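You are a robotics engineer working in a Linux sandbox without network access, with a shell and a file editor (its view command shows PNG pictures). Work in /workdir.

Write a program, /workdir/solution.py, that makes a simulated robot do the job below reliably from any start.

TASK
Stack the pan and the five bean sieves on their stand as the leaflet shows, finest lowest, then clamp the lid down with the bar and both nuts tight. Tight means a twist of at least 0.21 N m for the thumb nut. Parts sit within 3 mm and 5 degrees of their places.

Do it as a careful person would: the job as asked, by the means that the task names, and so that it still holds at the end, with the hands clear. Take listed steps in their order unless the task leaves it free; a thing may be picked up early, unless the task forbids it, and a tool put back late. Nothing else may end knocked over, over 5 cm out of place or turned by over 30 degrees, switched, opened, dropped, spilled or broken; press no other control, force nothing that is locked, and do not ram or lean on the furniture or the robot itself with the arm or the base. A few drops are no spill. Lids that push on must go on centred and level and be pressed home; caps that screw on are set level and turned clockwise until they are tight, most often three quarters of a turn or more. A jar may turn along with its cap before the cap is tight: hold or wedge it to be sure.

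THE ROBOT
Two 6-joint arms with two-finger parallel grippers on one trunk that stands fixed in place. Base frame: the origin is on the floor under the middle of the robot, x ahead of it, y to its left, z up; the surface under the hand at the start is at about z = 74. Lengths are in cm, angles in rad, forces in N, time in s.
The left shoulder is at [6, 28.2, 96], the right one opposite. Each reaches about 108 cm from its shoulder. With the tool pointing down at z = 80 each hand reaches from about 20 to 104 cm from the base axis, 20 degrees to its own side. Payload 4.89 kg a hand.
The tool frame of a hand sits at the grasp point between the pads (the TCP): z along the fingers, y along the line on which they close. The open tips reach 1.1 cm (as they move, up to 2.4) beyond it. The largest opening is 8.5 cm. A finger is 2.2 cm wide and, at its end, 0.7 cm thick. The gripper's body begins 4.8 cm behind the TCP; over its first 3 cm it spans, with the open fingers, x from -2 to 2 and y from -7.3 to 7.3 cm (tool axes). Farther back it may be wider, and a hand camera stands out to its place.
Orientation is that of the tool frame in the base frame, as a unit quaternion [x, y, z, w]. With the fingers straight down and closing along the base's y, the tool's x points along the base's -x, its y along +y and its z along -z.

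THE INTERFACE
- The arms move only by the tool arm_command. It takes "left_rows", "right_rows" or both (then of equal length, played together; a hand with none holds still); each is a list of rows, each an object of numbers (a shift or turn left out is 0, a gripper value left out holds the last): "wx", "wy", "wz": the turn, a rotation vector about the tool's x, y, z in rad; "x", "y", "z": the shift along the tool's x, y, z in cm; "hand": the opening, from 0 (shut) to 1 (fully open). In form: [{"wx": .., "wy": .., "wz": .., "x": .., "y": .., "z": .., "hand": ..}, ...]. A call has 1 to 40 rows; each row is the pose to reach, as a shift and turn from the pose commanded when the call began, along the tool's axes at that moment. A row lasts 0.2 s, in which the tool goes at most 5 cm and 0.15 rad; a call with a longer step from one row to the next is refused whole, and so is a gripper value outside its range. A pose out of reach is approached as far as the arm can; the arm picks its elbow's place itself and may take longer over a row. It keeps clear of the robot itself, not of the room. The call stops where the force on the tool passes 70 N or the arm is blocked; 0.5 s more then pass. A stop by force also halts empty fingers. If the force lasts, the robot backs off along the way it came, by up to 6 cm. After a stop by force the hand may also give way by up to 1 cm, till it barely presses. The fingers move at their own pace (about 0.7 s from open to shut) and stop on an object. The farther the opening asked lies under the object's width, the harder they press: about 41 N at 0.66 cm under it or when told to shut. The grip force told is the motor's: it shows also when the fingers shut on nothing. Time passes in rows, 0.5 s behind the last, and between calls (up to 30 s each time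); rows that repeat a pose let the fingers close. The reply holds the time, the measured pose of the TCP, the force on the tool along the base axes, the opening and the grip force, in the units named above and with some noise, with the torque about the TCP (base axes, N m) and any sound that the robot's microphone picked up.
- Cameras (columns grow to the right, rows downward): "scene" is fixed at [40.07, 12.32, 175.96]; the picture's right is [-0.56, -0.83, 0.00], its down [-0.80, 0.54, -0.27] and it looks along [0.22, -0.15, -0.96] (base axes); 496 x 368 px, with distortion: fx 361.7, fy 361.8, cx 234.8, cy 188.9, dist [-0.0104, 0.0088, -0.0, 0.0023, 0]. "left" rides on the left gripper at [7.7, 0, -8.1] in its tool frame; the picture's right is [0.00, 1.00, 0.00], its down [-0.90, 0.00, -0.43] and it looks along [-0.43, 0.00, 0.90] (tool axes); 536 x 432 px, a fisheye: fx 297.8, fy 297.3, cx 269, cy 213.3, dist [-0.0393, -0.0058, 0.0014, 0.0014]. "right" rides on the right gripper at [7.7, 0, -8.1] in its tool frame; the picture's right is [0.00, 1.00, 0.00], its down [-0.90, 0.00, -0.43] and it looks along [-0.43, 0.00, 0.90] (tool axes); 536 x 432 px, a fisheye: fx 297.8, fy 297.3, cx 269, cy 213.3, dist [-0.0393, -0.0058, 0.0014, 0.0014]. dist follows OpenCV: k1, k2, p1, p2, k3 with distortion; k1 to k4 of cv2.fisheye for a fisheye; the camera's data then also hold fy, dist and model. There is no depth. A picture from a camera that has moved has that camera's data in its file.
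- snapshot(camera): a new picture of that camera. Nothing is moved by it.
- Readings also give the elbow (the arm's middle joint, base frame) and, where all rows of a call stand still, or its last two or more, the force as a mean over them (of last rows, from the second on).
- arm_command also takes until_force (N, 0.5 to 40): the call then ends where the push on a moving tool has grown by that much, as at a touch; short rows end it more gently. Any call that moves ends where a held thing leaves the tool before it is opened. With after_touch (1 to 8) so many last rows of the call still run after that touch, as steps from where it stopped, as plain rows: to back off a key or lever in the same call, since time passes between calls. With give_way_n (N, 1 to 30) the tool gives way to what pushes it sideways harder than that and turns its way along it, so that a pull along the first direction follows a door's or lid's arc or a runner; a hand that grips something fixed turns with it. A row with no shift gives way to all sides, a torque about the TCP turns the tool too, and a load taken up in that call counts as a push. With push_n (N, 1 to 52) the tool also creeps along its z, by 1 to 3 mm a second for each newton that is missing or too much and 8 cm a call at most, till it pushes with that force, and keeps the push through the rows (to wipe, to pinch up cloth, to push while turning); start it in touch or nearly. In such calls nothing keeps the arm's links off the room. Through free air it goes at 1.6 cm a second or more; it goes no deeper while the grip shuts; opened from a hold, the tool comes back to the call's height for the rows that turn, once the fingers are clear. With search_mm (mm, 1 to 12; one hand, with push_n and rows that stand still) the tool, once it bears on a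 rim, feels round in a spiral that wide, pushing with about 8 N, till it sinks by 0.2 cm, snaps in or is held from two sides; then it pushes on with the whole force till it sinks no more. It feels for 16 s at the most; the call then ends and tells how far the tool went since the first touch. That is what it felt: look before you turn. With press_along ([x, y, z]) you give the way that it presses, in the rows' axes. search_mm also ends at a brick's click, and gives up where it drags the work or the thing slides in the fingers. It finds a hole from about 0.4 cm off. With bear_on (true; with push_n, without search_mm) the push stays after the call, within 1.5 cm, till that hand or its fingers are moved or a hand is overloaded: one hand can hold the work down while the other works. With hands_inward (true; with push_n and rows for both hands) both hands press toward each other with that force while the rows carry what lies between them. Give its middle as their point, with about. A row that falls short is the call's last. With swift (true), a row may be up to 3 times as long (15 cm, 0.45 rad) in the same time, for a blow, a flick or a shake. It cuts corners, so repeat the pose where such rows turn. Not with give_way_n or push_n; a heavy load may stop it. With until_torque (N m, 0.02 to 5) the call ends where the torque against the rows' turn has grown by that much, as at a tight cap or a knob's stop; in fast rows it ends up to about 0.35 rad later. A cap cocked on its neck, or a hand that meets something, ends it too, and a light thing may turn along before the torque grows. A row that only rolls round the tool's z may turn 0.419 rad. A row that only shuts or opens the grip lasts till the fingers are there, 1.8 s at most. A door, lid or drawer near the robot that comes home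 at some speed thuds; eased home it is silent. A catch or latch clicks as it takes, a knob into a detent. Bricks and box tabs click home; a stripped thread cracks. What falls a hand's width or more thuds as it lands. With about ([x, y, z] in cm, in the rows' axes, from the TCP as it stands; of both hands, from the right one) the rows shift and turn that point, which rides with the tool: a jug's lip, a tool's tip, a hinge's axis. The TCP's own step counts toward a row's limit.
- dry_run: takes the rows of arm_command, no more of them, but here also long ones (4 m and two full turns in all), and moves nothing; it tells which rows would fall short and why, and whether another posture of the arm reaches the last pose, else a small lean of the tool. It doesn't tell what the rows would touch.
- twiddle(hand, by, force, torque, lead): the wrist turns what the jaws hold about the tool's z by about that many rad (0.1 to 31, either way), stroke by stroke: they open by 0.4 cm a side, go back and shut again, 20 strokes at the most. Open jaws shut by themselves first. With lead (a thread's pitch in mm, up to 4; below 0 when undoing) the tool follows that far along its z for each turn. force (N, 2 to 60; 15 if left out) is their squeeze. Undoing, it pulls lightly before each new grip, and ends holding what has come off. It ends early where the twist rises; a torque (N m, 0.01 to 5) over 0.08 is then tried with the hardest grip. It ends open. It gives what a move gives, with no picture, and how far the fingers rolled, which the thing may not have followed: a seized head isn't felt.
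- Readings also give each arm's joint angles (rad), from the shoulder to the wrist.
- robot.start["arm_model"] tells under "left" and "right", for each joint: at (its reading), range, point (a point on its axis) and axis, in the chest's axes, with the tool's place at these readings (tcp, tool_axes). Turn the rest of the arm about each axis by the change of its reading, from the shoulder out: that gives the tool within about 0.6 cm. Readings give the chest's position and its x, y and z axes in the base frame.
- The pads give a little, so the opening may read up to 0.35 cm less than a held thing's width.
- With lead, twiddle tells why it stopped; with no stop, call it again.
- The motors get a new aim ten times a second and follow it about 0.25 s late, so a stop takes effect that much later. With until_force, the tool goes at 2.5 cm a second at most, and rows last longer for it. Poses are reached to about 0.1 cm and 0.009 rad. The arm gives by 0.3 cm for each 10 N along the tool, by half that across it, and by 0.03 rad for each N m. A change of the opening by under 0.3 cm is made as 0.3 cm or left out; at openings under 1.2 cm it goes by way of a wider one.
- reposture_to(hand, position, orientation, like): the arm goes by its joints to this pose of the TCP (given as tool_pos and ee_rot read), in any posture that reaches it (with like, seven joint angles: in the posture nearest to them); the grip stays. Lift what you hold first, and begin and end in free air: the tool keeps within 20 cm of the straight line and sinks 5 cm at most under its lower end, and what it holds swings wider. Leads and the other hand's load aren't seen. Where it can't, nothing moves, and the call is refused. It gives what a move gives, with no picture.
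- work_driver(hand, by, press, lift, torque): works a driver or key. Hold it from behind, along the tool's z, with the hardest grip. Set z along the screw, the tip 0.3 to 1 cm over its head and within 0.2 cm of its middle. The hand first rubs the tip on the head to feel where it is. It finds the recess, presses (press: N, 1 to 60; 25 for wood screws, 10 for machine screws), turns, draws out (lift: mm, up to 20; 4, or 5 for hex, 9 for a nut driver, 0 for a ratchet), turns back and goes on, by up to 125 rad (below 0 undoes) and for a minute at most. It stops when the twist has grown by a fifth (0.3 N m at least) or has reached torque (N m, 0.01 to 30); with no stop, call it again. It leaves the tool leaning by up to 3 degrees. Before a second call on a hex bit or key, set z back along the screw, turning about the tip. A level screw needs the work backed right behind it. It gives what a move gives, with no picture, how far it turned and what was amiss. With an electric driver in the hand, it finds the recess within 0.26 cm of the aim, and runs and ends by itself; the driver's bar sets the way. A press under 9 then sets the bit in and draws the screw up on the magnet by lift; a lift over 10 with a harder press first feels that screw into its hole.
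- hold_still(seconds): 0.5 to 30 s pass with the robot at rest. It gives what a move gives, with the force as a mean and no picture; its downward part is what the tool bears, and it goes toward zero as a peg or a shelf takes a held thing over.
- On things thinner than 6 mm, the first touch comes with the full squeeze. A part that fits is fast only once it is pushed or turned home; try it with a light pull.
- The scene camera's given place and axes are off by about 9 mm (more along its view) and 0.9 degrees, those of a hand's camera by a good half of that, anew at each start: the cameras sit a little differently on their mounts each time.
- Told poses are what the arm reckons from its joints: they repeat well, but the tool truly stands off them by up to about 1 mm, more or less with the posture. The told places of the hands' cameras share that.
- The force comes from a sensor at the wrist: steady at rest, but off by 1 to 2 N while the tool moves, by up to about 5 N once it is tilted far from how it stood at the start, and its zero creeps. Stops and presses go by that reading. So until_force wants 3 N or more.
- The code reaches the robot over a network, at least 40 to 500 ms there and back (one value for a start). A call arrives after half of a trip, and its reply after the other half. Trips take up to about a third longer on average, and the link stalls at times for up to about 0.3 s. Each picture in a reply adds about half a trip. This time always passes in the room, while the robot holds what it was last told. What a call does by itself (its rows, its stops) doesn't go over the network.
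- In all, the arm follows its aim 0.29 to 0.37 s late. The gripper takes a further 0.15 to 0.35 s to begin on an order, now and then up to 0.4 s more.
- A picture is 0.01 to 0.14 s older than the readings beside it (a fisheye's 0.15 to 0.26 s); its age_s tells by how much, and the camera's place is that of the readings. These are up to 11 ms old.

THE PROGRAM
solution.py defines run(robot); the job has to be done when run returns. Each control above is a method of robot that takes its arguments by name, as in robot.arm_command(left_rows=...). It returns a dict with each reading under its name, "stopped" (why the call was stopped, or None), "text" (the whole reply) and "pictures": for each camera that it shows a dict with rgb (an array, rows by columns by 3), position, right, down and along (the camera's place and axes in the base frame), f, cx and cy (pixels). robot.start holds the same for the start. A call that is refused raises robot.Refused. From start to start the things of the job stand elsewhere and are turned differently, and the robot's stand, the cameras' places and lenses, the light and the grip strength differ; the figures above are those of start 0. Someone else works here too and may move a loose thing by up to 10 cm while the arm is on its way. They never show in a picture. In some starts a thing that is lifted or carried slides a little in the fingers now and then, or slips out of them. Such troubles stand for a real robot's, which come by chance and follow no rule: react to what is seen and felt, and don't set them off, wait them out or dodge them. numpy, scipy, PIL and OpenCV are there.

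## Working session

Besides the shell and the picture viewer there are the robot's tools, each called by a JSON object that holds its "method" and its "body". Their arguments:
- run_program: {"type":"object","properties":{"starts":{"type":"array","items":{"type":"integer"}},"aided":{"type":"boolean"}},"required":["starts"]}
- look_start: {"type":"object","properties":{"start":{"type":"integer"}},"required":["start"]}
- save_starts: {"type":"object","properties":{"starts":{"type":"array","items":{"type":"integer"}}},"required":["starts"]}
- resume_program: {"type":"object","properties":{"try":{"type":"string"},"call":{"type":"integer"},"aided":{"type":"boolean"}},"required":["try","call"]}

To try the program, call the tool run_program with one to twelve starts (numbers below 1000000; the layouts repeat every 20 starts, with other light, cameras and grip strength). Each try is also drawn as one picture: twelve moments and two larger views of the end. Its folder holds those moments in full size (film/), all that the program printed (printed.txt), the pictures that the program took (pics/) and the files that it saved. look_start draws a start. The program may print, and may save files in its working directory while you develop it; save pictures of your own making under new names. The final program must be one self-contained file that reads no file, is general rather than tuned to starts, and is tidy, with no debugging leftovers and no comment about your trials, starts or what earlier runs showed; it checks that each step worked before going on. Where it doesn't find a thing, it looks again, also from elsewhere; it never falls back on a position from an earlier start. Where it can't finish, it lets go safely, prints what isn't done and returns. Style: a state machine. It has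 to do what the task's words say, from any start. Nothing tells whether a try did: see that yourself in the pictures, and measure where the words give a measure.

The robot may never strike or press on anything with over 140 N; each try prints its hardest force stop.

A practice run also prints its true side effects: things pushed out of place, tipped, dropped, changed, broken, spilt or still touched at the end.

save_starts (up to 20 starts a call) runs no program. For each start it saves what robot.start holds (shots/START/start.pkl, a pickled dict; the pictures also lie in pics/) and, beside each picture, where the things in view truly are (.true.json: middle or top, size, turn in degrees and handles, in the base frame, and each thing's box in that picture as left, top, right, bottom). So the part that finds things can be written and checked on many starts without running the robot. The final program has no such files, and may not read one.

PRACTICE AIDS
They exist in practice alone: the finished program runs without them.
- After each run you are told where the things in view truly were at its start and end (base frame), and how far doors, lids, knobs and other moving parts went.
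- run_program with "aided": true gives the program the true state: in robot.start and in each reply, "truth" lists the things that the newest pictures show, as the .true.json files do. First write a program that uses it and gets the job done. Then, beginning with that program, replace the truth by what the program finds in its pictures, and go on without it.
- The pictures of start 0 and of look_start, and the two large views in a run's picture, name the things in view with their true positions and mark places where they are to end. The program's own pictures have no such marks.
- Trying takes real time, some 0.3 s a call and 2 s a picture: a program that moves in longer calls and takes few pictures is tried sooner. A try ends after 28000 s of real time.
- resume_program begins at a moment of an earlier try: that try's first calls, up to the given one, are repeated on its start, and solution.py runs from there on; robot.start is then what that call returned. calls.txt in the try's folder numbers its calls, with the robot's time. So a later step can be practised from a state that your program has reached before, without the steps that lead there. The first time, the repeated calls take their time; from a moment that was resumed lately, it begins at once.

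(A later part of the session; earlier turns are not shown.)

```bash
cd /workdir; for s in 1014 1001 1008 1019 1012; do echo "## $s"; grep -A9 "^DROP lid" runs/019_start$s/printed.txt | cut -c1-150; done; echo; grep -h "seated lid" runs/01[237]_*/printed.txt | awk '{print $NF}' | cut -c1-4 | sort | tr '\n' ' '; echo; for n in pan blue green yellow orange red bar; do echo -n "$n: "; grep -h "seated $n" runs/01[237]_*/printed.txt | awk '{print $NF}' | cut -c1-4 | sort | head -4 | tr '\n' ' '; echo; done; echo "false:"; grep -h -A4 "^== locate" runs/019_*/printed.txt | grep "seated" | cut -c1-110
```

```text
## 1014
DROP lid from (73.52 -14.46 74.00 t 0.0 0.0 y 0.0) row 7 at [ 73.3 -14.4 103.5] stand (59.81 -13.84 74.00 t 0.0 0.0 y 89.0)
TRUTH [([73.4, -14.9, 75.7], 0)]
lid: dropped
== recover lid right t 420.8 call 248
== locate lid right t 423.3 call 250
      stand (59.80 -13.86 74.00 t 0.0 0.0 y 89.0) 0.891566265060241
      seated lid (0.05 0.38 -0.10 t -2.0 0.3 y 0.0) 0.575
== accept lid right t 427.0 call 253
== approach lid right t 427.0 call 253
      find bar 0.85 (49.53 -12.70 74.00 t 0.0 0.0 y 90.0)
## 1001
DROP lid from (82.39 -13.88 74.00 t 0.0 0.0 y 0.0) row 7 at [ 81.9 -13.8 103.5] stand (68.59 -10.32 74.00 t 0.0 0.0 y 88.7)
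TRUTH [([82.5, -14.1, 75.7], 0)]
lid: dropped
== recover lid right t 398.1 call 242
== locate lid right t 400.5 call 244
      stand (68.59 -10.30 74.00 t 0.0 0.0 y 88.6) 0.8658536585365854
      seated lid (-0.09 0.30 -0.18 t -2.0 0.9 y 0.0) 0.5583333333333333
== accept lid right t 403.9 call 247
== approach lid right t 403.9 call 247
      find bar 0.95 (58.12 -11.94 74.00 t 0.0 0.0 y 89.9)
## 1008
DROP lid from (78.43 -24.47 74.00 t 0.0 0.0 y 0.0) row 7 at [ 78.  -24.3 103.5] stand (64.75 -20.48 74.00 t 0.0 0.0 y 89.6)
TRUTH [([78.8, -25.5, 75.7], 0)]
lid: dropped
== recover lid right t 434.9 call 258
== locate lid right t 437.2 call 260
      stand (64.78 -20.48 74.00 t 0.0 0.0 y 89.6) 0.8982035928143712
      seated lid (0.07 0.11 -0.33 t 0.6 -0.7 y 0.0) 0.725
== accept lid right t 440.6 call 263
== approach lid right t 440.6 call 263
      find bar 0.95 (45.05 -26.95 74.00 t 0.0 0.0 y 157.4)
## 1019
DROP lid from (78.41 -9.48 74.00 t 0.0 0.0 y 0.0) row 7 at [ 77.7  -9.2 103.5] stand (64.48 -5.03 74.00 t 0.0 0.0 y 90.2)
TRUTH [([78.4, -9.4, 75.7], 0)]
lid: dropped
== recover lid right t 402.9 call 249
== locate lid right t 405.2 call 251
      stand (64.51 -5.03 74.00 t 0.0 0.0 y 90.1) 0.873900293255132
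      seated lid (0.01 0.27 -0.23 t 0.4 0.6 y -0.0) 0.5083333333333333
== accept lid right t 408.7 call 254
== approach lid right t 408.7 call 254
      find bar 0.95 (47.17 -5.57 74.00 t 0.0 0.0 y 43.8)
## 1012
DROP lid from (69.19 -14.46 74.00 t 0.0 0.0 y 0.0) row 10 at [ 59.3 -17.5 103.5] stand (46.50 -21.39 74.00 t 0.0 0.0 y 168.8)
TRUTH [([64.8, -15.5, 75.7], 0)]
lid: dropped
== recover lid left t 417.4 call 251
== locate lid left t 419.9 call 253
      stand (46.44 -21.39 74.00 t 0.0 0.0 y 168.7) 0.8677685950413223
      seated lid (-0.09 -0.31 0.05 t 0.2 0.4 y -0.0) 0.38596491228070173
      on stack lid (0.45 0.51 0.43 t -4.9 3.3 y 0.1) 0.5517241379310345
        propped 0.91 (64.74 -15.46 73.97 t -0.6 -0.4 y -0.0) 1.00 1.00
        propped 0.59 (39.43 -2.30 78.07 t 0.8 -22.2 y 0.3) 1.00 0.20

0.77 0.79 0.8 0.80 0.80 0.82 0.83 0.85 0.85 0.86 0.87 0.87 0.87 0.87 0.88 0.89 0.90 0.93 0.93 1.0 
pan: 0.74 0.74 0.74 0.74 
blue: 0.57 0.61 0.62 0.63 
green: 0.78 0.80 0.81 0.83 
yellow: 0.93 0.94 0.95 0.95 
orange: 0.84 0.84 0.85 0.85 
red: 0.81 0.82 0.82 0.82 
bar: 0.89 0.89 0.90 0.90 
false:
      seated pan (0.01 0.25 0.09 t 0.0 1.1 y -0.0) 0.371875
      seated yellow (0.16 0.43 -0.02 t -0.1 0.9 y 0.0) 0.16883116883116883
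      seated red (-0.04 0.04 0.15 t -0.2 0.4 y -0.0) 0.3161290322580645
      seated lid (-0.09 0.30 -0.18 t -2.0 0.9 y 0.0) 0.5583333333333333
      seated bar (0.03 0.29 -0.03 t -0.3 -0.1 y -0.1) 0.1953125
      seated bar (0.05 0.03 -0.28 t -0.2 -1.1 y 0.0) 0.8076923076923077
      seated pan (0.03 0.22 0.06 t 0.0 1.2 y 0.0) 0.3987538940809969
      seated blue (-0.01 0.01 0.01 t -0.0 0.1 y 0.0) 0.019736842105263157
      seated lid (0.19 0.44 0.01 t -0.7 0.3 y 0.0) 0.4083333333333333
      seated bar (-0.10 0.27 0.00 t 0.1 0.2 y 1.2) 0.05185185185185185
      seated pan (0.02 0.20 0.06 t 0.2 1.2 y -0.0) 0.3177570093457944
      seated blue (0.06 -0.08 0.05 t -0.3 0.4 y 0.0) 0.2582781456953642
      seated orange (0.04 0.18 0.07 t 0.2 0.5 y -0.0) 0.21428571428571427
      seated lid (0.13 -0.19 0.00 t -0.6 0.3 y 0.0) 0.31666666666666665
      seated bar (0.63 0.23 0.01 t 0.0 0.1 y -1.2) 0.03496503496503497
      seated pan (0.02 0.24 0.04 t -0.1 1.2 y 0.0) 0.38006230529595014
      seated blue (-0.20 -0.24 -0.00 t -0.1 -0.0 y 0.0) 0.02631578947368421
      seated lid (0.07 0.11 -0.33 t 0.6 -0.7 y 0.0) 0.725
      seated pan (0.11 0.06 0.17 t -0.0 -1.0 y 0.0) 0.3385093167701863
      seated green (-0.50 -0.38 0.00 t 0.0 0.0 y -0.0) 0
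      seated lid (-0.09 -0.31 0.05 t 0.2 0.4 y -0.0) 0.38596491228070173
      seated pan (0.02 0.21 0.08 t 0.1 1.4 y 0.0) 0.403125
      seated yellow (0.22 0.10 0.01 t -0.0 0.2 y 0.0) 0.045454545454545456
      seated red (0.20 0.03 0.07 t 0.0 0.5 y 0.0) 0.2012987012987013
      seated lid (0.05 0.38 -0.10 t -2.0 0.3 y 0.0) 0.575
      seated yellow (0.03 0.59 -0.01 t 0.0 0.2 y -0.0) 0.1437908496732026
      seated yellow (-0.01 0.24 0.01 t 0.1 0.2 y -0.0) 0.039473684210526314
      seated pan (0.02 0.22 0.07 t 0.1 0.9 y -0.0) 0.325
      seated red (0.06 0.03 0.09 t -0.0 0.7 y 0.0) 0.3116883116883117
      seated lid (0.01 0.27 -0.23 t 0.4 0.6 y -0.0) 0.5083333333333333
      seated bar (0.00 0.19 0.02 t 0.1 0.2 y -1.3) 0.23529411764705882
```

```bash
cd /workdir && for d in runs/019_*; do echo "## $d"; grep -E "^DROP|^TRUTH|^[a-z ]+: |== turn_over|== drag|== accept" $d/printed.txt | grep -v ": dropped" | sed -E 's/ from .* row/ row/; s/ stand \(.*//; s/== (accept|turn_over|drag_clear) .*/\1/' | cut -c1-110 | tr '\n' ';' | sed 's/accept;/+/g; s/DROP/\nDROP/g' | cut -c1-260; echo; done
```

```text
## runs/019_start1001

DROP pan row 10 at [ 54.5 -20.7 103.5];TRUTH [([50.4, -25.6, 75.8], 0)];+++
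DROP yellow row 12 at [ 68.9   1.8 103.5];TRUTH [([67.9, 9.3, 75.8], 0)];++
DROP red row 8 at [ 51.6   1.6 103.5];TRUTH [([52.4, 4.5, 75.8], 0)];+
DROP lid row 7 at [ 81.9 -13.8 103.5];TRUTH [([82.5, -14.1, 75.7], 0)];+drag_clear;
DROP bar row 9 at [ 57.5 -17.3 103.5];TRUTH [([55.5, -19.3, 74.6], 0)];bar: it does not sit right;+
DROP first nut row 9 at [ 50.9 -11.2 103.5];TRUTH [([40.2, -23.3, 74.8], 180), ([86.2, -31.8, 74.8], 0)];turn_over;turn_over;
DROP first nut row 12 at [ 60.4 -13.3 103.5];TRUTH [([57.9, -16.1, 74.8], 0), ([86.2, -31.8, 74.8], 0)];
DROP second nut row 6 at [ 86.4 -31.8  99. ];TRUTH [([68.5, -2.8, 96.7], 0), ([86.2, -31.7, 74.8], 0)];
DROP second nut row 7 at [ 86.4 -31.7 102.5];TRUTH [([68.5, -2.8, 96.7], 0), ([82.8, -47.1, 74.8], 180)];turn_over;turn_over;

## runs/019_start1002

DROP pan row 8 at [ 67.5 -16.8 103.5];TRUTH [([68.5, -18.8, 75.8], 0)];+
DROP blue row 9 at [ 58.2  11.  103.5];TRUTH [([58.0, 12.1, 76.4], 7)];+
DROP green row 9 at [ 72.  -30.5 103.5];TRUTH [([73.4, -34.7, 75.8], 0)];++++
DROP lid row 8 at [ 74.8  -6.  103.5];TRUTH [([77.3, -6.6, 75.7], 0)];+
DROP bar row 8 at [ 45.6 -15.2 103.5];TRUTH [([43.1, -17.0, 74.6], 0)];+
DROP first nut row 7 at [ 59.2 -21.9 102.8];TRUTH [([63.0, -30.1, 74.8], 0), ([52.2, -29.5, 74.8], 0)];
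DROP first nut row 9 at [ 62.9 -24.9 103.5];TRUTH [([73.6, -48.4, 74.8], 180), ([52.2, -29.5, 74.8], 0)];turn_over;turn_over;
DROP second nut row 5 at [ 52.4 -29.4  95.3];TRUTH [([62.3, 4.8, 96.7], 0), ([52.2, -29.6, 74.8], 0)];
DROP second nut row 10 at [ 56.1 -22.1 103.5];TRUTH [([62.3, 4.8, 96.7], 0), ([54.3, -25.8, 74.8], 0)];

## runs/019_start1005

DROP pan row 9 at [ 71.7 -21.  103.5];TRUTH [([74.8, -25.7, 75.8], 0)];+
DROP blue row 11 at [ 63.9   3.7 103.5];TRUTH [([63.4, 12.4, 77.9], 29)];+++
DROP orange row 9 at [ 74.1  -0.6 103.5];TRUTH [([79.3, 3.7, 76.4], 7)];++
DROP lid row 7 at [ 82.7 -14.1 103.5];TRUTH [([82.4, -14.5, 75.7], 0)];+
DROP bar row 10 at [ 57.7  -9.  103.5];TRUTH [([54.0, -8.6, 74.6], 0)];+
DROP first nut row 4 at [ 62.3 -27.4  92.3];TRUTH [([54.8, -32.8, 74.8], 0), ([62.2, -27.4, 74.8], 0)];
DROP first nut row 10 at [ 64.8 -18.6 103.5];TRUTH [([54.8, -32.8, 74.8], 0), ([63.5, -16.2, 76.8], 0)];drag_clear;
DROP second nut row 5 at [ 54.8 -32.7  95.1];TRUTH [([54.4, -37.3, 74.8], 180), ([69.5, -2.4, 96.7], 0)];turn_over;second nut: it does not stay where it is seen;turn_over;
DROP second nut row 8 at [ 77.9 -27.6 103.5];TRUTH [([77.8, -10.6, 74.8], 0), ([69.5, -2.4, 96.7], 0)];second nut: no hand can get at it;second nut: no hand can get at it;second nut: no hand can get at it;second nut: no hand can get at it;second nut: no hand c

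## runs/019_start1008

DROP pan row 9 at [ 68.4 -31.3 103.5];TRUTH [([73.9, -37.1, 75.8], 0)];+
DROP blue row 9 at [ 59.5  -3.6 103.5];TRUTH [([59.8, 1.8, 75.8], 0)];blue: the right arm stopped: stopped in row 6 (right hand): the held thing left the tool; the commanded pose i;+
DROP green row 11 at [ 66.4 -39.3 103.5];TRUTH [([68.3, -45.5, 76.6], 10)];++++
DROP lid row 7 at [ 78.  -24.3 103.5];TRUTH [([78.8, -25.5, 75.7], 0)];+
DROP bar row 6 at [ 45.  -27.   98.6];TRUTH [([45.2, -26.9, 74.6], 0)];+
DROP first nut row 4 at [ 64.9 -41.3  92. ];TRUTH [([46.2, -42.3, 74.8], 0), ([64.9, -41.2, 74.8], 0)];
DROP first nut row 6 at [ 64.9 -41.2  98.6];TRUTH [([46.2, -42.3, 74.8], 0), ([69.5, -46.6, 74.8], 180)];turn_over;turn_over;
DROP second nut row 6 at [ 46.2 -42.2  99.4];TRUTH [([38.6, -42.4, 74.8], 0), ([64.9, -12.9, 96.7], 0)];
DROP second nut row 11 at [ 49.8 -36.3 103.5];TRUTH [([42.4, -48.3, 74.8], 0), ([64.9, -12.9, 96.7], 0)];

## runs/019_start1012

DROP pan row 9 at [ 64.8 -32.1 103.5];TRUTH [([70.1, -31.3, 76.2], 5)];++
DROP green row 10 at [ 52.1 -29.1 103.5];TRUTH [([52.8, -35.9, 75.8], 0)];+
DROP yellow row 8 at [ 71.9  21.  103.5];TRUTH [([72.5, 19.9, 75.8], 0)];++red: the left arm stopped: stopped in row 5 (left hand): the held thing left the tool; the commanded pose is n;+
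DROP lid row 10 at [ 59.3 -17.5 103.5];TRUTH [([64.8, -15.5, 75.7], 0)];+
DROP bar row 9 at [ 40.5   2.4 103.5];TRUTH [([39.4, 6.6, 74.6], 0)];+
DROP first nut row 5 at [54.9 -8.4 96. ];TRUTH [([63.7, -30.1, 74.8], 0), ([53.5, -5.1, 74.8], 180)];turn_over;turn_over;
DROP first nut row 6 at [ 69.1 -14.3  99.6];TRUTH [([63.7, -30.1, 74.8], 0), ([69.5, -13.7, 74.8], 0)];first nut: the right arm stopped: stopped in row 5 (right hand): the held thing left the tool; the commanded p;first nut: the right arm stopped: stopped in r
DROP second nut row 7 at [ 63.7 -30.1 102.4];TRUTH [([71.1, -41.7, 74.8], 180), ([38.8, -19.9, 96.7], 0)];turn_over;second nut: the right arm stopped: stopped in row 5 (right hand): the held thing left the tool; the commanded ;turn_over;turn_over;
DROP second nut row 9 at [ 65.1 -16.6 103.5];TRUTH [([63.3, -11.5, 74.8], 0), ([38.8, -19.9, 96.7], 0)];

## runs/019_start1014

DROP pan row 11 at [ 57.1 -27.3 103.5];TRUTH [([57.3, -30.5, 76.6], 10)];+++
DROP yellow row 12 at [ 58.6  -0.6 103.5];TRUTH [([65.9, 5.5, 77.9], 29)];++
DROP red row 8 at [ 35.3 -13.7 103.5];TRUTH [([34.7, -13.3, 75.8], 0)];+
DROP lid row 7 at [ 73.3 -14.4 103.5];TRUTH [([73.4, -14.9, 75.7], 0)];+drag_clear;bar: the fingers did not close on it;
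DROP bar row 6 at [ 38.2 -17.6  98.7];TRUTH [([40.6, -17.9, 74.6], 0)];+
DROP first nut row 6 at [57.4  0.7 98. ];TRUTH [([52.6, -31.5, 74.8], 0), ([63.9, 1.2, 74.8], 180)];
DROP first nut row 6 at [63.8  1.2 98.6];TRUTH [([52.6, -31.5, 74.8], 0), ([64.0, 1.0, 74.8], 180)];first nut: it does not stay where it is seen;first nut: it does not stay where it is seen;first nut: it does not stay where it is seen;first nut: it does not st

## runs/019_start1017

DROP pan row 11 at [ 68.  -26.6 103.5];TRUTH [([72.2, -29.1, 75.8], 0)];+++
DROP yellow row 11 at [ 60.2   0.5 103.5];TRUTH [([60.2, 2.6, 76.9], 168)];yellow: it does not stay where it is seen;yellow: it does not stay where it is seen;yellow: it does not stay where it is seen;yellow: it does not stay where it is seen;yellow: it does n

## runs/019_start1019

DROP pan row 9 at [ 65.1 -17.4 103.5];TRUTH [([68.4, -21.9, 75.8], 0)];++
DROP green row 8 at [ 53.9 -36.  103.5];TRUTH [([54.3, -41.5, 75.8], 0)];++orange: the fingers did not close on it;+
DROP red row 10 at [ 50.6   1.8 103.5];TRUTH [([45.1, 7.1, 75.8], 0)];+
DROP lid row 7 at [ 77.7  -9.2 103.5];TRUTH [([78.4, -9.4, 75.7], 0)];+
DROP bar row 10 at [ 53.9  -5.4 103.5];TRUTH [([50.9, -5.5, 74.6], 0)];+
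DROP first nut row 5 at [ 52.8 -19.5  95.3];TRUTH [([56.2, -25.7, 74.8], 180), ([44.5, -17.5, 74.8], 0)];turn_over;first nut: it does not stay where it is seen;first nut: it does not stay where it is seen;first nut: it does not stay where it is seen;first nut:
```

```bash
cd /workdir && ls && wc -l src/*.py && cat build.sh && cat src/a_base.py src/b_model.py
```

```text
__pycache__
build.sh
cal0.npy
cal0.py
dev.py
lay.py
lib0.py
logs.py
mock.py
mont.py
o0.txt
o1.txt
pics
replay.py
runs
shots
solution.py
src
src_v1
src_v2
start0
t1.py
t10.py
t11.py
t12.py
t13.py
t14.py
t15.py
t16.py
t2.py
t3.py
t4.py
t5.py
t6.py
t7.py
t8.py
t9.py
v
vis0.py
   99 src/a_base.py
  187 src/b_model.py
  391 src/c_vision.py
  188 src/d_arm.py
  739 src/e_job.py
    2 src/t_am.py
   19 src/t_bar.py
   35 src/t_drop.py
   11 src/t_dry.py
    1 src/t_resume.py
   18 src/t_survey.py
   35 src/t_torque.py
   38 src/t_turn.py
   32 src/z_dev.py
 1795 total
#!/bin/bash
cd /workdir
if [ "$1" = final ]; then cat src/[a-h]_*.py | grep -v '# dbg$' | cat -s | python3 -c "
import sys,re
s=sys.stdin.read()
s=re.sub(r'\n+(?=(def |class |# -----))', '\n\n\n', s)
s=re.sub(r'(# -{20,}[^\n]*)\n\n\n', r'\1\n\n', s)
sys.stdout.write(s)" > solution.py
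else cat src/[a-h]_*.py $@ src/z_dev.py > solution.py; fi
python3 -m py_compile solution.py && wc -l solution.py
"""Stack the pan, the five sieves and the lid on their stand and clamp them with the bar and nuts.

Lengths are in cm, angles in rad.  Poses are 4 x 4 matrices in the base frame; a part's own frame
has its origin in the middle of its foot and z up.
"""
from itertools import product

import cv2
import numpy as np
from scipy.spatial.transform import Rotation

TABLE = 74.0
TRAVEL = 103.5          # height of the TCP at which hand and load pass over the rods
UP = np.array([0.0, 0.0, 1.0])


class Trouble(Exception):
    """A step did not work out."""


# ---------------------------------------------------------------- geometry

def unit(v):
    return v / (np.linalg.norm(v, axis=-1, keepdims=True) + 1e-12)


def wrap(angle):
    return (angle + np.pi) % (2 * np.pi) - np.pi


def direction(angle):
    return np.stack([np.cos(angle), np.sin(angle), 0 * angle], -1)


def frame(position=(0, 0, 0), turn=(0, 0, 0)):
    pose = np.eye(4)
    pose[:3, :3] = Rotation.from_rotvec(turn).as_matrix()
    pose[:3, 3] = position
    return pose


def upright(x, y, z=TABLE, yaw=0.0):
    return frame((x, y, z), (0, 0, yaw))


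def carry(pose, points):
    return points @ pose[:3, :3].T + pose[:3, 3]


def inverse(pose):
    return np.linalg.inv(pose)


def shifted(pose, shift):
    return frame(shift) @ pose


def raised(pose, height):
    return shifted(pose, height * UP)


def backed(pose, distance):
    return pose @ frame(-distance * UP)


def yaw_of(pose):
    return np.arctan2(pose[1, 0], pose[0, 0])


def tilt_of(pose):
    return np.arccos(np.clip(pose[2, 2], -1, 1))


def apart(a, b):
    """Distance between two poses as seen from above."""
    return np.linalg.norm(a[:2, 3] - b[:2, 3])


def facing(pose, like, freely=False):
    """The pose, turned about its own axis (freely, or by a half turn) to face as another does."""
    change = inverse(pose) @ like
    turn = np.arctan2(change[1, 0] - change[0, 1], change[0, 0] + change[1, 1])
    return pose @ frame(turn=(turn if freely else np.pi * np.round(turn / np.pi)) * UP)


def hand_pose(position, heading, lean=(0, 0)):
    """Fingers down, the camera's side toward `heading`, then leaned by a level rotation vector."""
    pose = frame(position, (lean[0], lean[1], 0))
    x = direction(heading)
    pose[:3, :3] = pose[:3, :3] @ np.column_stack([x, np.cross(-UP, x), -UP])
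    return pose


def heading_and_lean(pose):
    axis = np.cross(-UP, pose[:3, 2])
    lean = unit(axis) * np.arctan2(np.linalg.norm(axis), -pose[2, 2])
    return yaw_of(frame(turn=-lean) @ pose), lean[:2]


# ---------------------------------------------------------------- the parts

BRIGHT = np.ones(3) / 3
ANY = np.zeros(3)


def tint(hue):
    """Weights on red, green and blue that answer to a hue and not to grey."""
    return np.cos(np.radians(hue - np.array([0, 120, 240]))) * 2 / 3


class Solid:
    """An upright cylinder (one half size) or box (two), or a hole of that form.

    `tone` is the colour measure that falls from inside to outside of its edges, None if these are not used.
    """

    def __init__(self, half, low, high, tone=None, x=0.0, hole=False, bevel=0.0, ledge=0.0, sides=False, spacing=0.4):
        self.half, self.round = np.broadcast_to(half, 2), np.isscalar(half)
        self.low, self.high, self.middle = low, high, np.array([x, 0.0, 0.0])
        self.tone, self.hole, self.bevel, self.ledge, self.sides = tone, hole, bevel, ledge, sides
        if self.round:
            count = max(16, int(2 * np.pi * half / spacing))
            self.outward = direction(np.arange(count) * 2 * np.pi / count)
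            self.rim = self.middle + half * self.outward
        else:
            rims, normals = [], []
            for k in range(4):
                steps = np.arange(-1, 1, spacing / half[1 - k % 2])[1:] * (half[1 - k % 2] - bevel)
                normal, along = direction(k * np.pi / 2), direction((k + 1) * np.pi / 2)
                rims.append(self.middle + half[k % 2] * normal + np.outer(steps, along))
                normals.append(np.tile(normal, (len(steps), 1)))
            self.rim, self.outward = np.vstack(rims), np.vstack(normals)
        if hole:
            self.outward = -self.outward

    def edges(self, eye):
        """Points of its outline as seen from the eye, with their tangents and the way out of the material."""
        outward, along = self.outward, np.cross(UP, self.outward)
        facing = np.sum((eye - self.rim) * outward, 1) > 0
        points = self.rim + np.where(facing[:, None], self.low * UP + self.ledge * outward, self.high * UP)
        if self.bevel:
            normal = unit(np.cross(along, points - eye))
            normal *= np.sign(np.sum(normal * outward, 1))[:, None]
            points += self.bevel * (normal - outward - np.outer(np.where(facing, -1, 1), UP))
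        if self.hole:
            share = (np.where(facing, self.high, self.low) - eye[2]) / (points[:, 2] - eye[2])
            through = eye + share[:, None] * (points - eye) - self.middle
            keep = np.hypot(through[:, 0], through[:, 1]) < self.half[0] + 0.02 - self.ledge * ~facing
            points, along, outward = points[keep], along[keep], outward[keep]
        if self.sides:
            heights = np.outer(np.arange(self.low + 0.2, self.high - 0.1, 0.4), UP)
            for side in np.outer((1, -1), unit(np.cross(UP, eye - self.middle))):
                points = np.vstack([points, self.middle + self.half[0] * side + heights])
                along = np.vstack([along, np.tile(UP, (len(heights), 1))])
                outward = np.vstack([outward, np.tile(side, (len(heights), 1))])
        return points, along, outward

    def hides(self, eye, points, margin):
        """Which points lie behind it, seen from the eye."""
        start, ray = eye - self.middle, points - eye + 1e-9
        lower = np.r_[-self.half, self.low] - margin
        upper = np.r_[self.half, self.high] + margin
        a, b = (lower - start) / ray, (upper - start) / ray
        enter, leave = np.minimum(a, b).max(1), np.maximum(a, b).min(1)
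        if self.round:
            square = np.sum(ray[:, :2] ** 2, 1)
            nearest = -(ray[:, :2] @ start[:2]) / square
            chord = np.sqrt(np.maximum(nearest ** 2 - (start[:2] @ start[:2] - upper[0] ** 2) / square, 0))
            enter, leave = np.maximum(enter, nearest - chord), np.minimum(leave, nearest + chord)
        return np.maximum(enter, 0) < np.minimum(leave, 1)

    def distance(self, points):
        """How far points are from it, taking it to reach down to the table."""
        flat = np.abs((points - self.middle)[:, :2])
        beside = np.linalg.norm(flat, axis=1, keepdims=True) - self.half[0] if self.round else flat - self.half
        gaps = np.column_stack([beside, points[:, 2] - self.high])
        return np.linalg.norm(np.maximum(gaps, 0), axis=1) + np.minimum(gaps.max(1), 0)


class Part:
    """A thing of the job: what it looks like, and where it was last seen."""

    def __init__(self, name, kind, solids, hue=None):
        self.name, self.kind, self.solids, self.hue = name, kind, solids, hue
        self.round = solids[0].round
        self.pose = None

    def edges(self, eye):
        found = []
        for solid in self.solids:
            if solid.tone is not None:
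                points, along, outward = solid.edges(eye)
                keep = np.ones(len(points), bool)
                for other in self.solids:
                    if other is not solid and other.high > solid.high and not other.hole:
                        keep &= ~other.hides(eye, points + 0.25 * outward, 0.02)
                found.append(np.hstack([points, along, outward, np.tile(solid.tone, (len(points), 1))])[keep])
        return np.hsplit(np.vstack(found), 4)


def gap_to(points, parts):
    """The least distance from the points to the parts."""
    return min(solid.distance(carry(inverse(part.pose), points)).min() for part in parts
               for solid in part.solids if not solid.hole and solid.high - solid.low > 0.1)


RING, WALL, PITCH, SPIGOT = 5.35, 0.35, 2.8, 0.8
PLATE, ROD, ROD_TOP = 2.0, 7.6, 22.3
NUT, NUT_HEIGHT, BAR_HEIGHT, LID_TOP = 1.46, 1.6, 1.2, 1.25
BAR_SEAT = PLATE + 6 * PITCH + LID_TOP - 0.05
SIEVES = {"blue": 222, "green": 124, "yellow": 47, "orange": 23, "red": 1}      # finest first; hue
BRASS = 42


def circle(radius, height, tone=ANY, hole=False, spacing=0.4):
    return Solid(radius, height - 0.001, height, tone, hole=hole, spacing=spacing)


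def sieve(name, hue):
    top = SPIGOT + PITCH
    return Part(name, "ring", [Solid(RING, SPIGOT, top, tint(hue)),
                               Solid(RING - WALL, 1.0, top + 0.03, tint(hue), hole=True, ledge=0.3)], hue)


def pan():
    top = SPIGOT + PITCH
    return Part("pan", "ring", [Solid(RING, SPIGOT, top, ANY), circle(RING - 0.04, top),
                                Solid(RING - WALL, 1.0, top, ANY, hole=True), circle(RING - WALL, top, hole=True)])


def lid():
    return Part("lid", "lid", [Solid(RING, SPIGOT, LID_TOP), circle(RING, LID_TOP),
                               Solid(0.84, LID_TOP, 3.3, -BRIGHT, sides=True, spacing=0.2)])


def bar():
    holes = [Solid(radius, 0.05, BAR_HEIGHT, -BRIGHT, x, hole=True) for radius, x in ((0.5, -ROD), (1.05, 0), (0.5, ROD))]
    return Part("bar", "bar", [Solid((9.2, 1.7), 0, BAR_HEIGHT, -BRIGHT, bevel=0.05, spacing=0.3), *holes])


def nut(name):
    return Part(name, "nut", [Solid(NUT, 0.4, NUT_HEIGHT, tint(BRASS), spacing=0.3), circle(NUT, NUT_HEIGHT, spacing=0.3),
                              circle(0.42, NUT_HEIGHT, BRIGHT, hole=True)])


class ToppledNut(Part):
    """A nut on its back or on its side; `lie` is the nut's own frame in the upright frame of this."""

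    OVER = frame(NUT_HEIGHT * UP, (0, np.pi, 0))
    SIDE = frame((-1.0, 0, NUT), (0, np.pi / 2, 0))

    def __init__(self, lie):
        disc = Solid(NUT, 0, 1.2, tint(BRASS), sides=True, spacing=0.3)
        super().__init__("nut", "nut", [disc, Solid(0.8, 1.2, NUT_HEIGHT, ANY, sides=True, spacing=0.25),
                                        circle(0.42, NUT_HEIGHT, BRIGHT, hole=True)])
        self.top = Part("nut", "nut", [disc, circle(0.42, 1.2, BRIGHT, hole=True)])
        self.lie, self.round = lie, lie is self.OVER

    def edges(self, eye):
        sees_top = carry(inverse(self.lie), eye)[2] > 1.0
        place = self.lie @ (frame(0.4 * UP) if sees_top else self.OVER)
        points, along, outward, tone = Part.edges(self.top if sees_top else self, carry(inverse(place), eye))
        return carry(place, points), along @ place[:3, :3].T, outward @ place[:3, :3].T, tone


def stand():
    solids = [Solid((9.8, 6.6), 0.4, PLATE, -BRIGHT, bevel=0.25)]
    for x in (-ROD, ROD):
        solids += [Solid(0.8, PLATE, PLATE + 0.8, ANY, x), Solid(0.4, PLATE + 0.8, ROD_TOP, ANY, x, sides=True)]
    return Part("stand", "stand", solids)


def rod_tip():
    return Part("rod", "rod", [Solid(0.4, -1.1, 0, BRIGHT, bevel=0.05, sides=True, spacing=0.1)])


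def hand_solids(width):
    """The gripper as boxes, each with its frame in the tool's."""
    solids = [(frame(), Solid((2.0, 4.0), -9.0, -4.8))]
    for side in (-1, 1):
        for near, far, depth, low, high in ((0, 0.7, 1.1, -1.4, 2.4), (0.3, 1.5, 1.35, -3.0, 1.3),
                                            (0.2, 7.3 - width / 2, 2.0, -9.0, -2.2)):
            solids.append((frame((0, side * (width + near + far) / 2, 0)), Solid((depth, (far - near) / 2), low, high)))
    return solids
```

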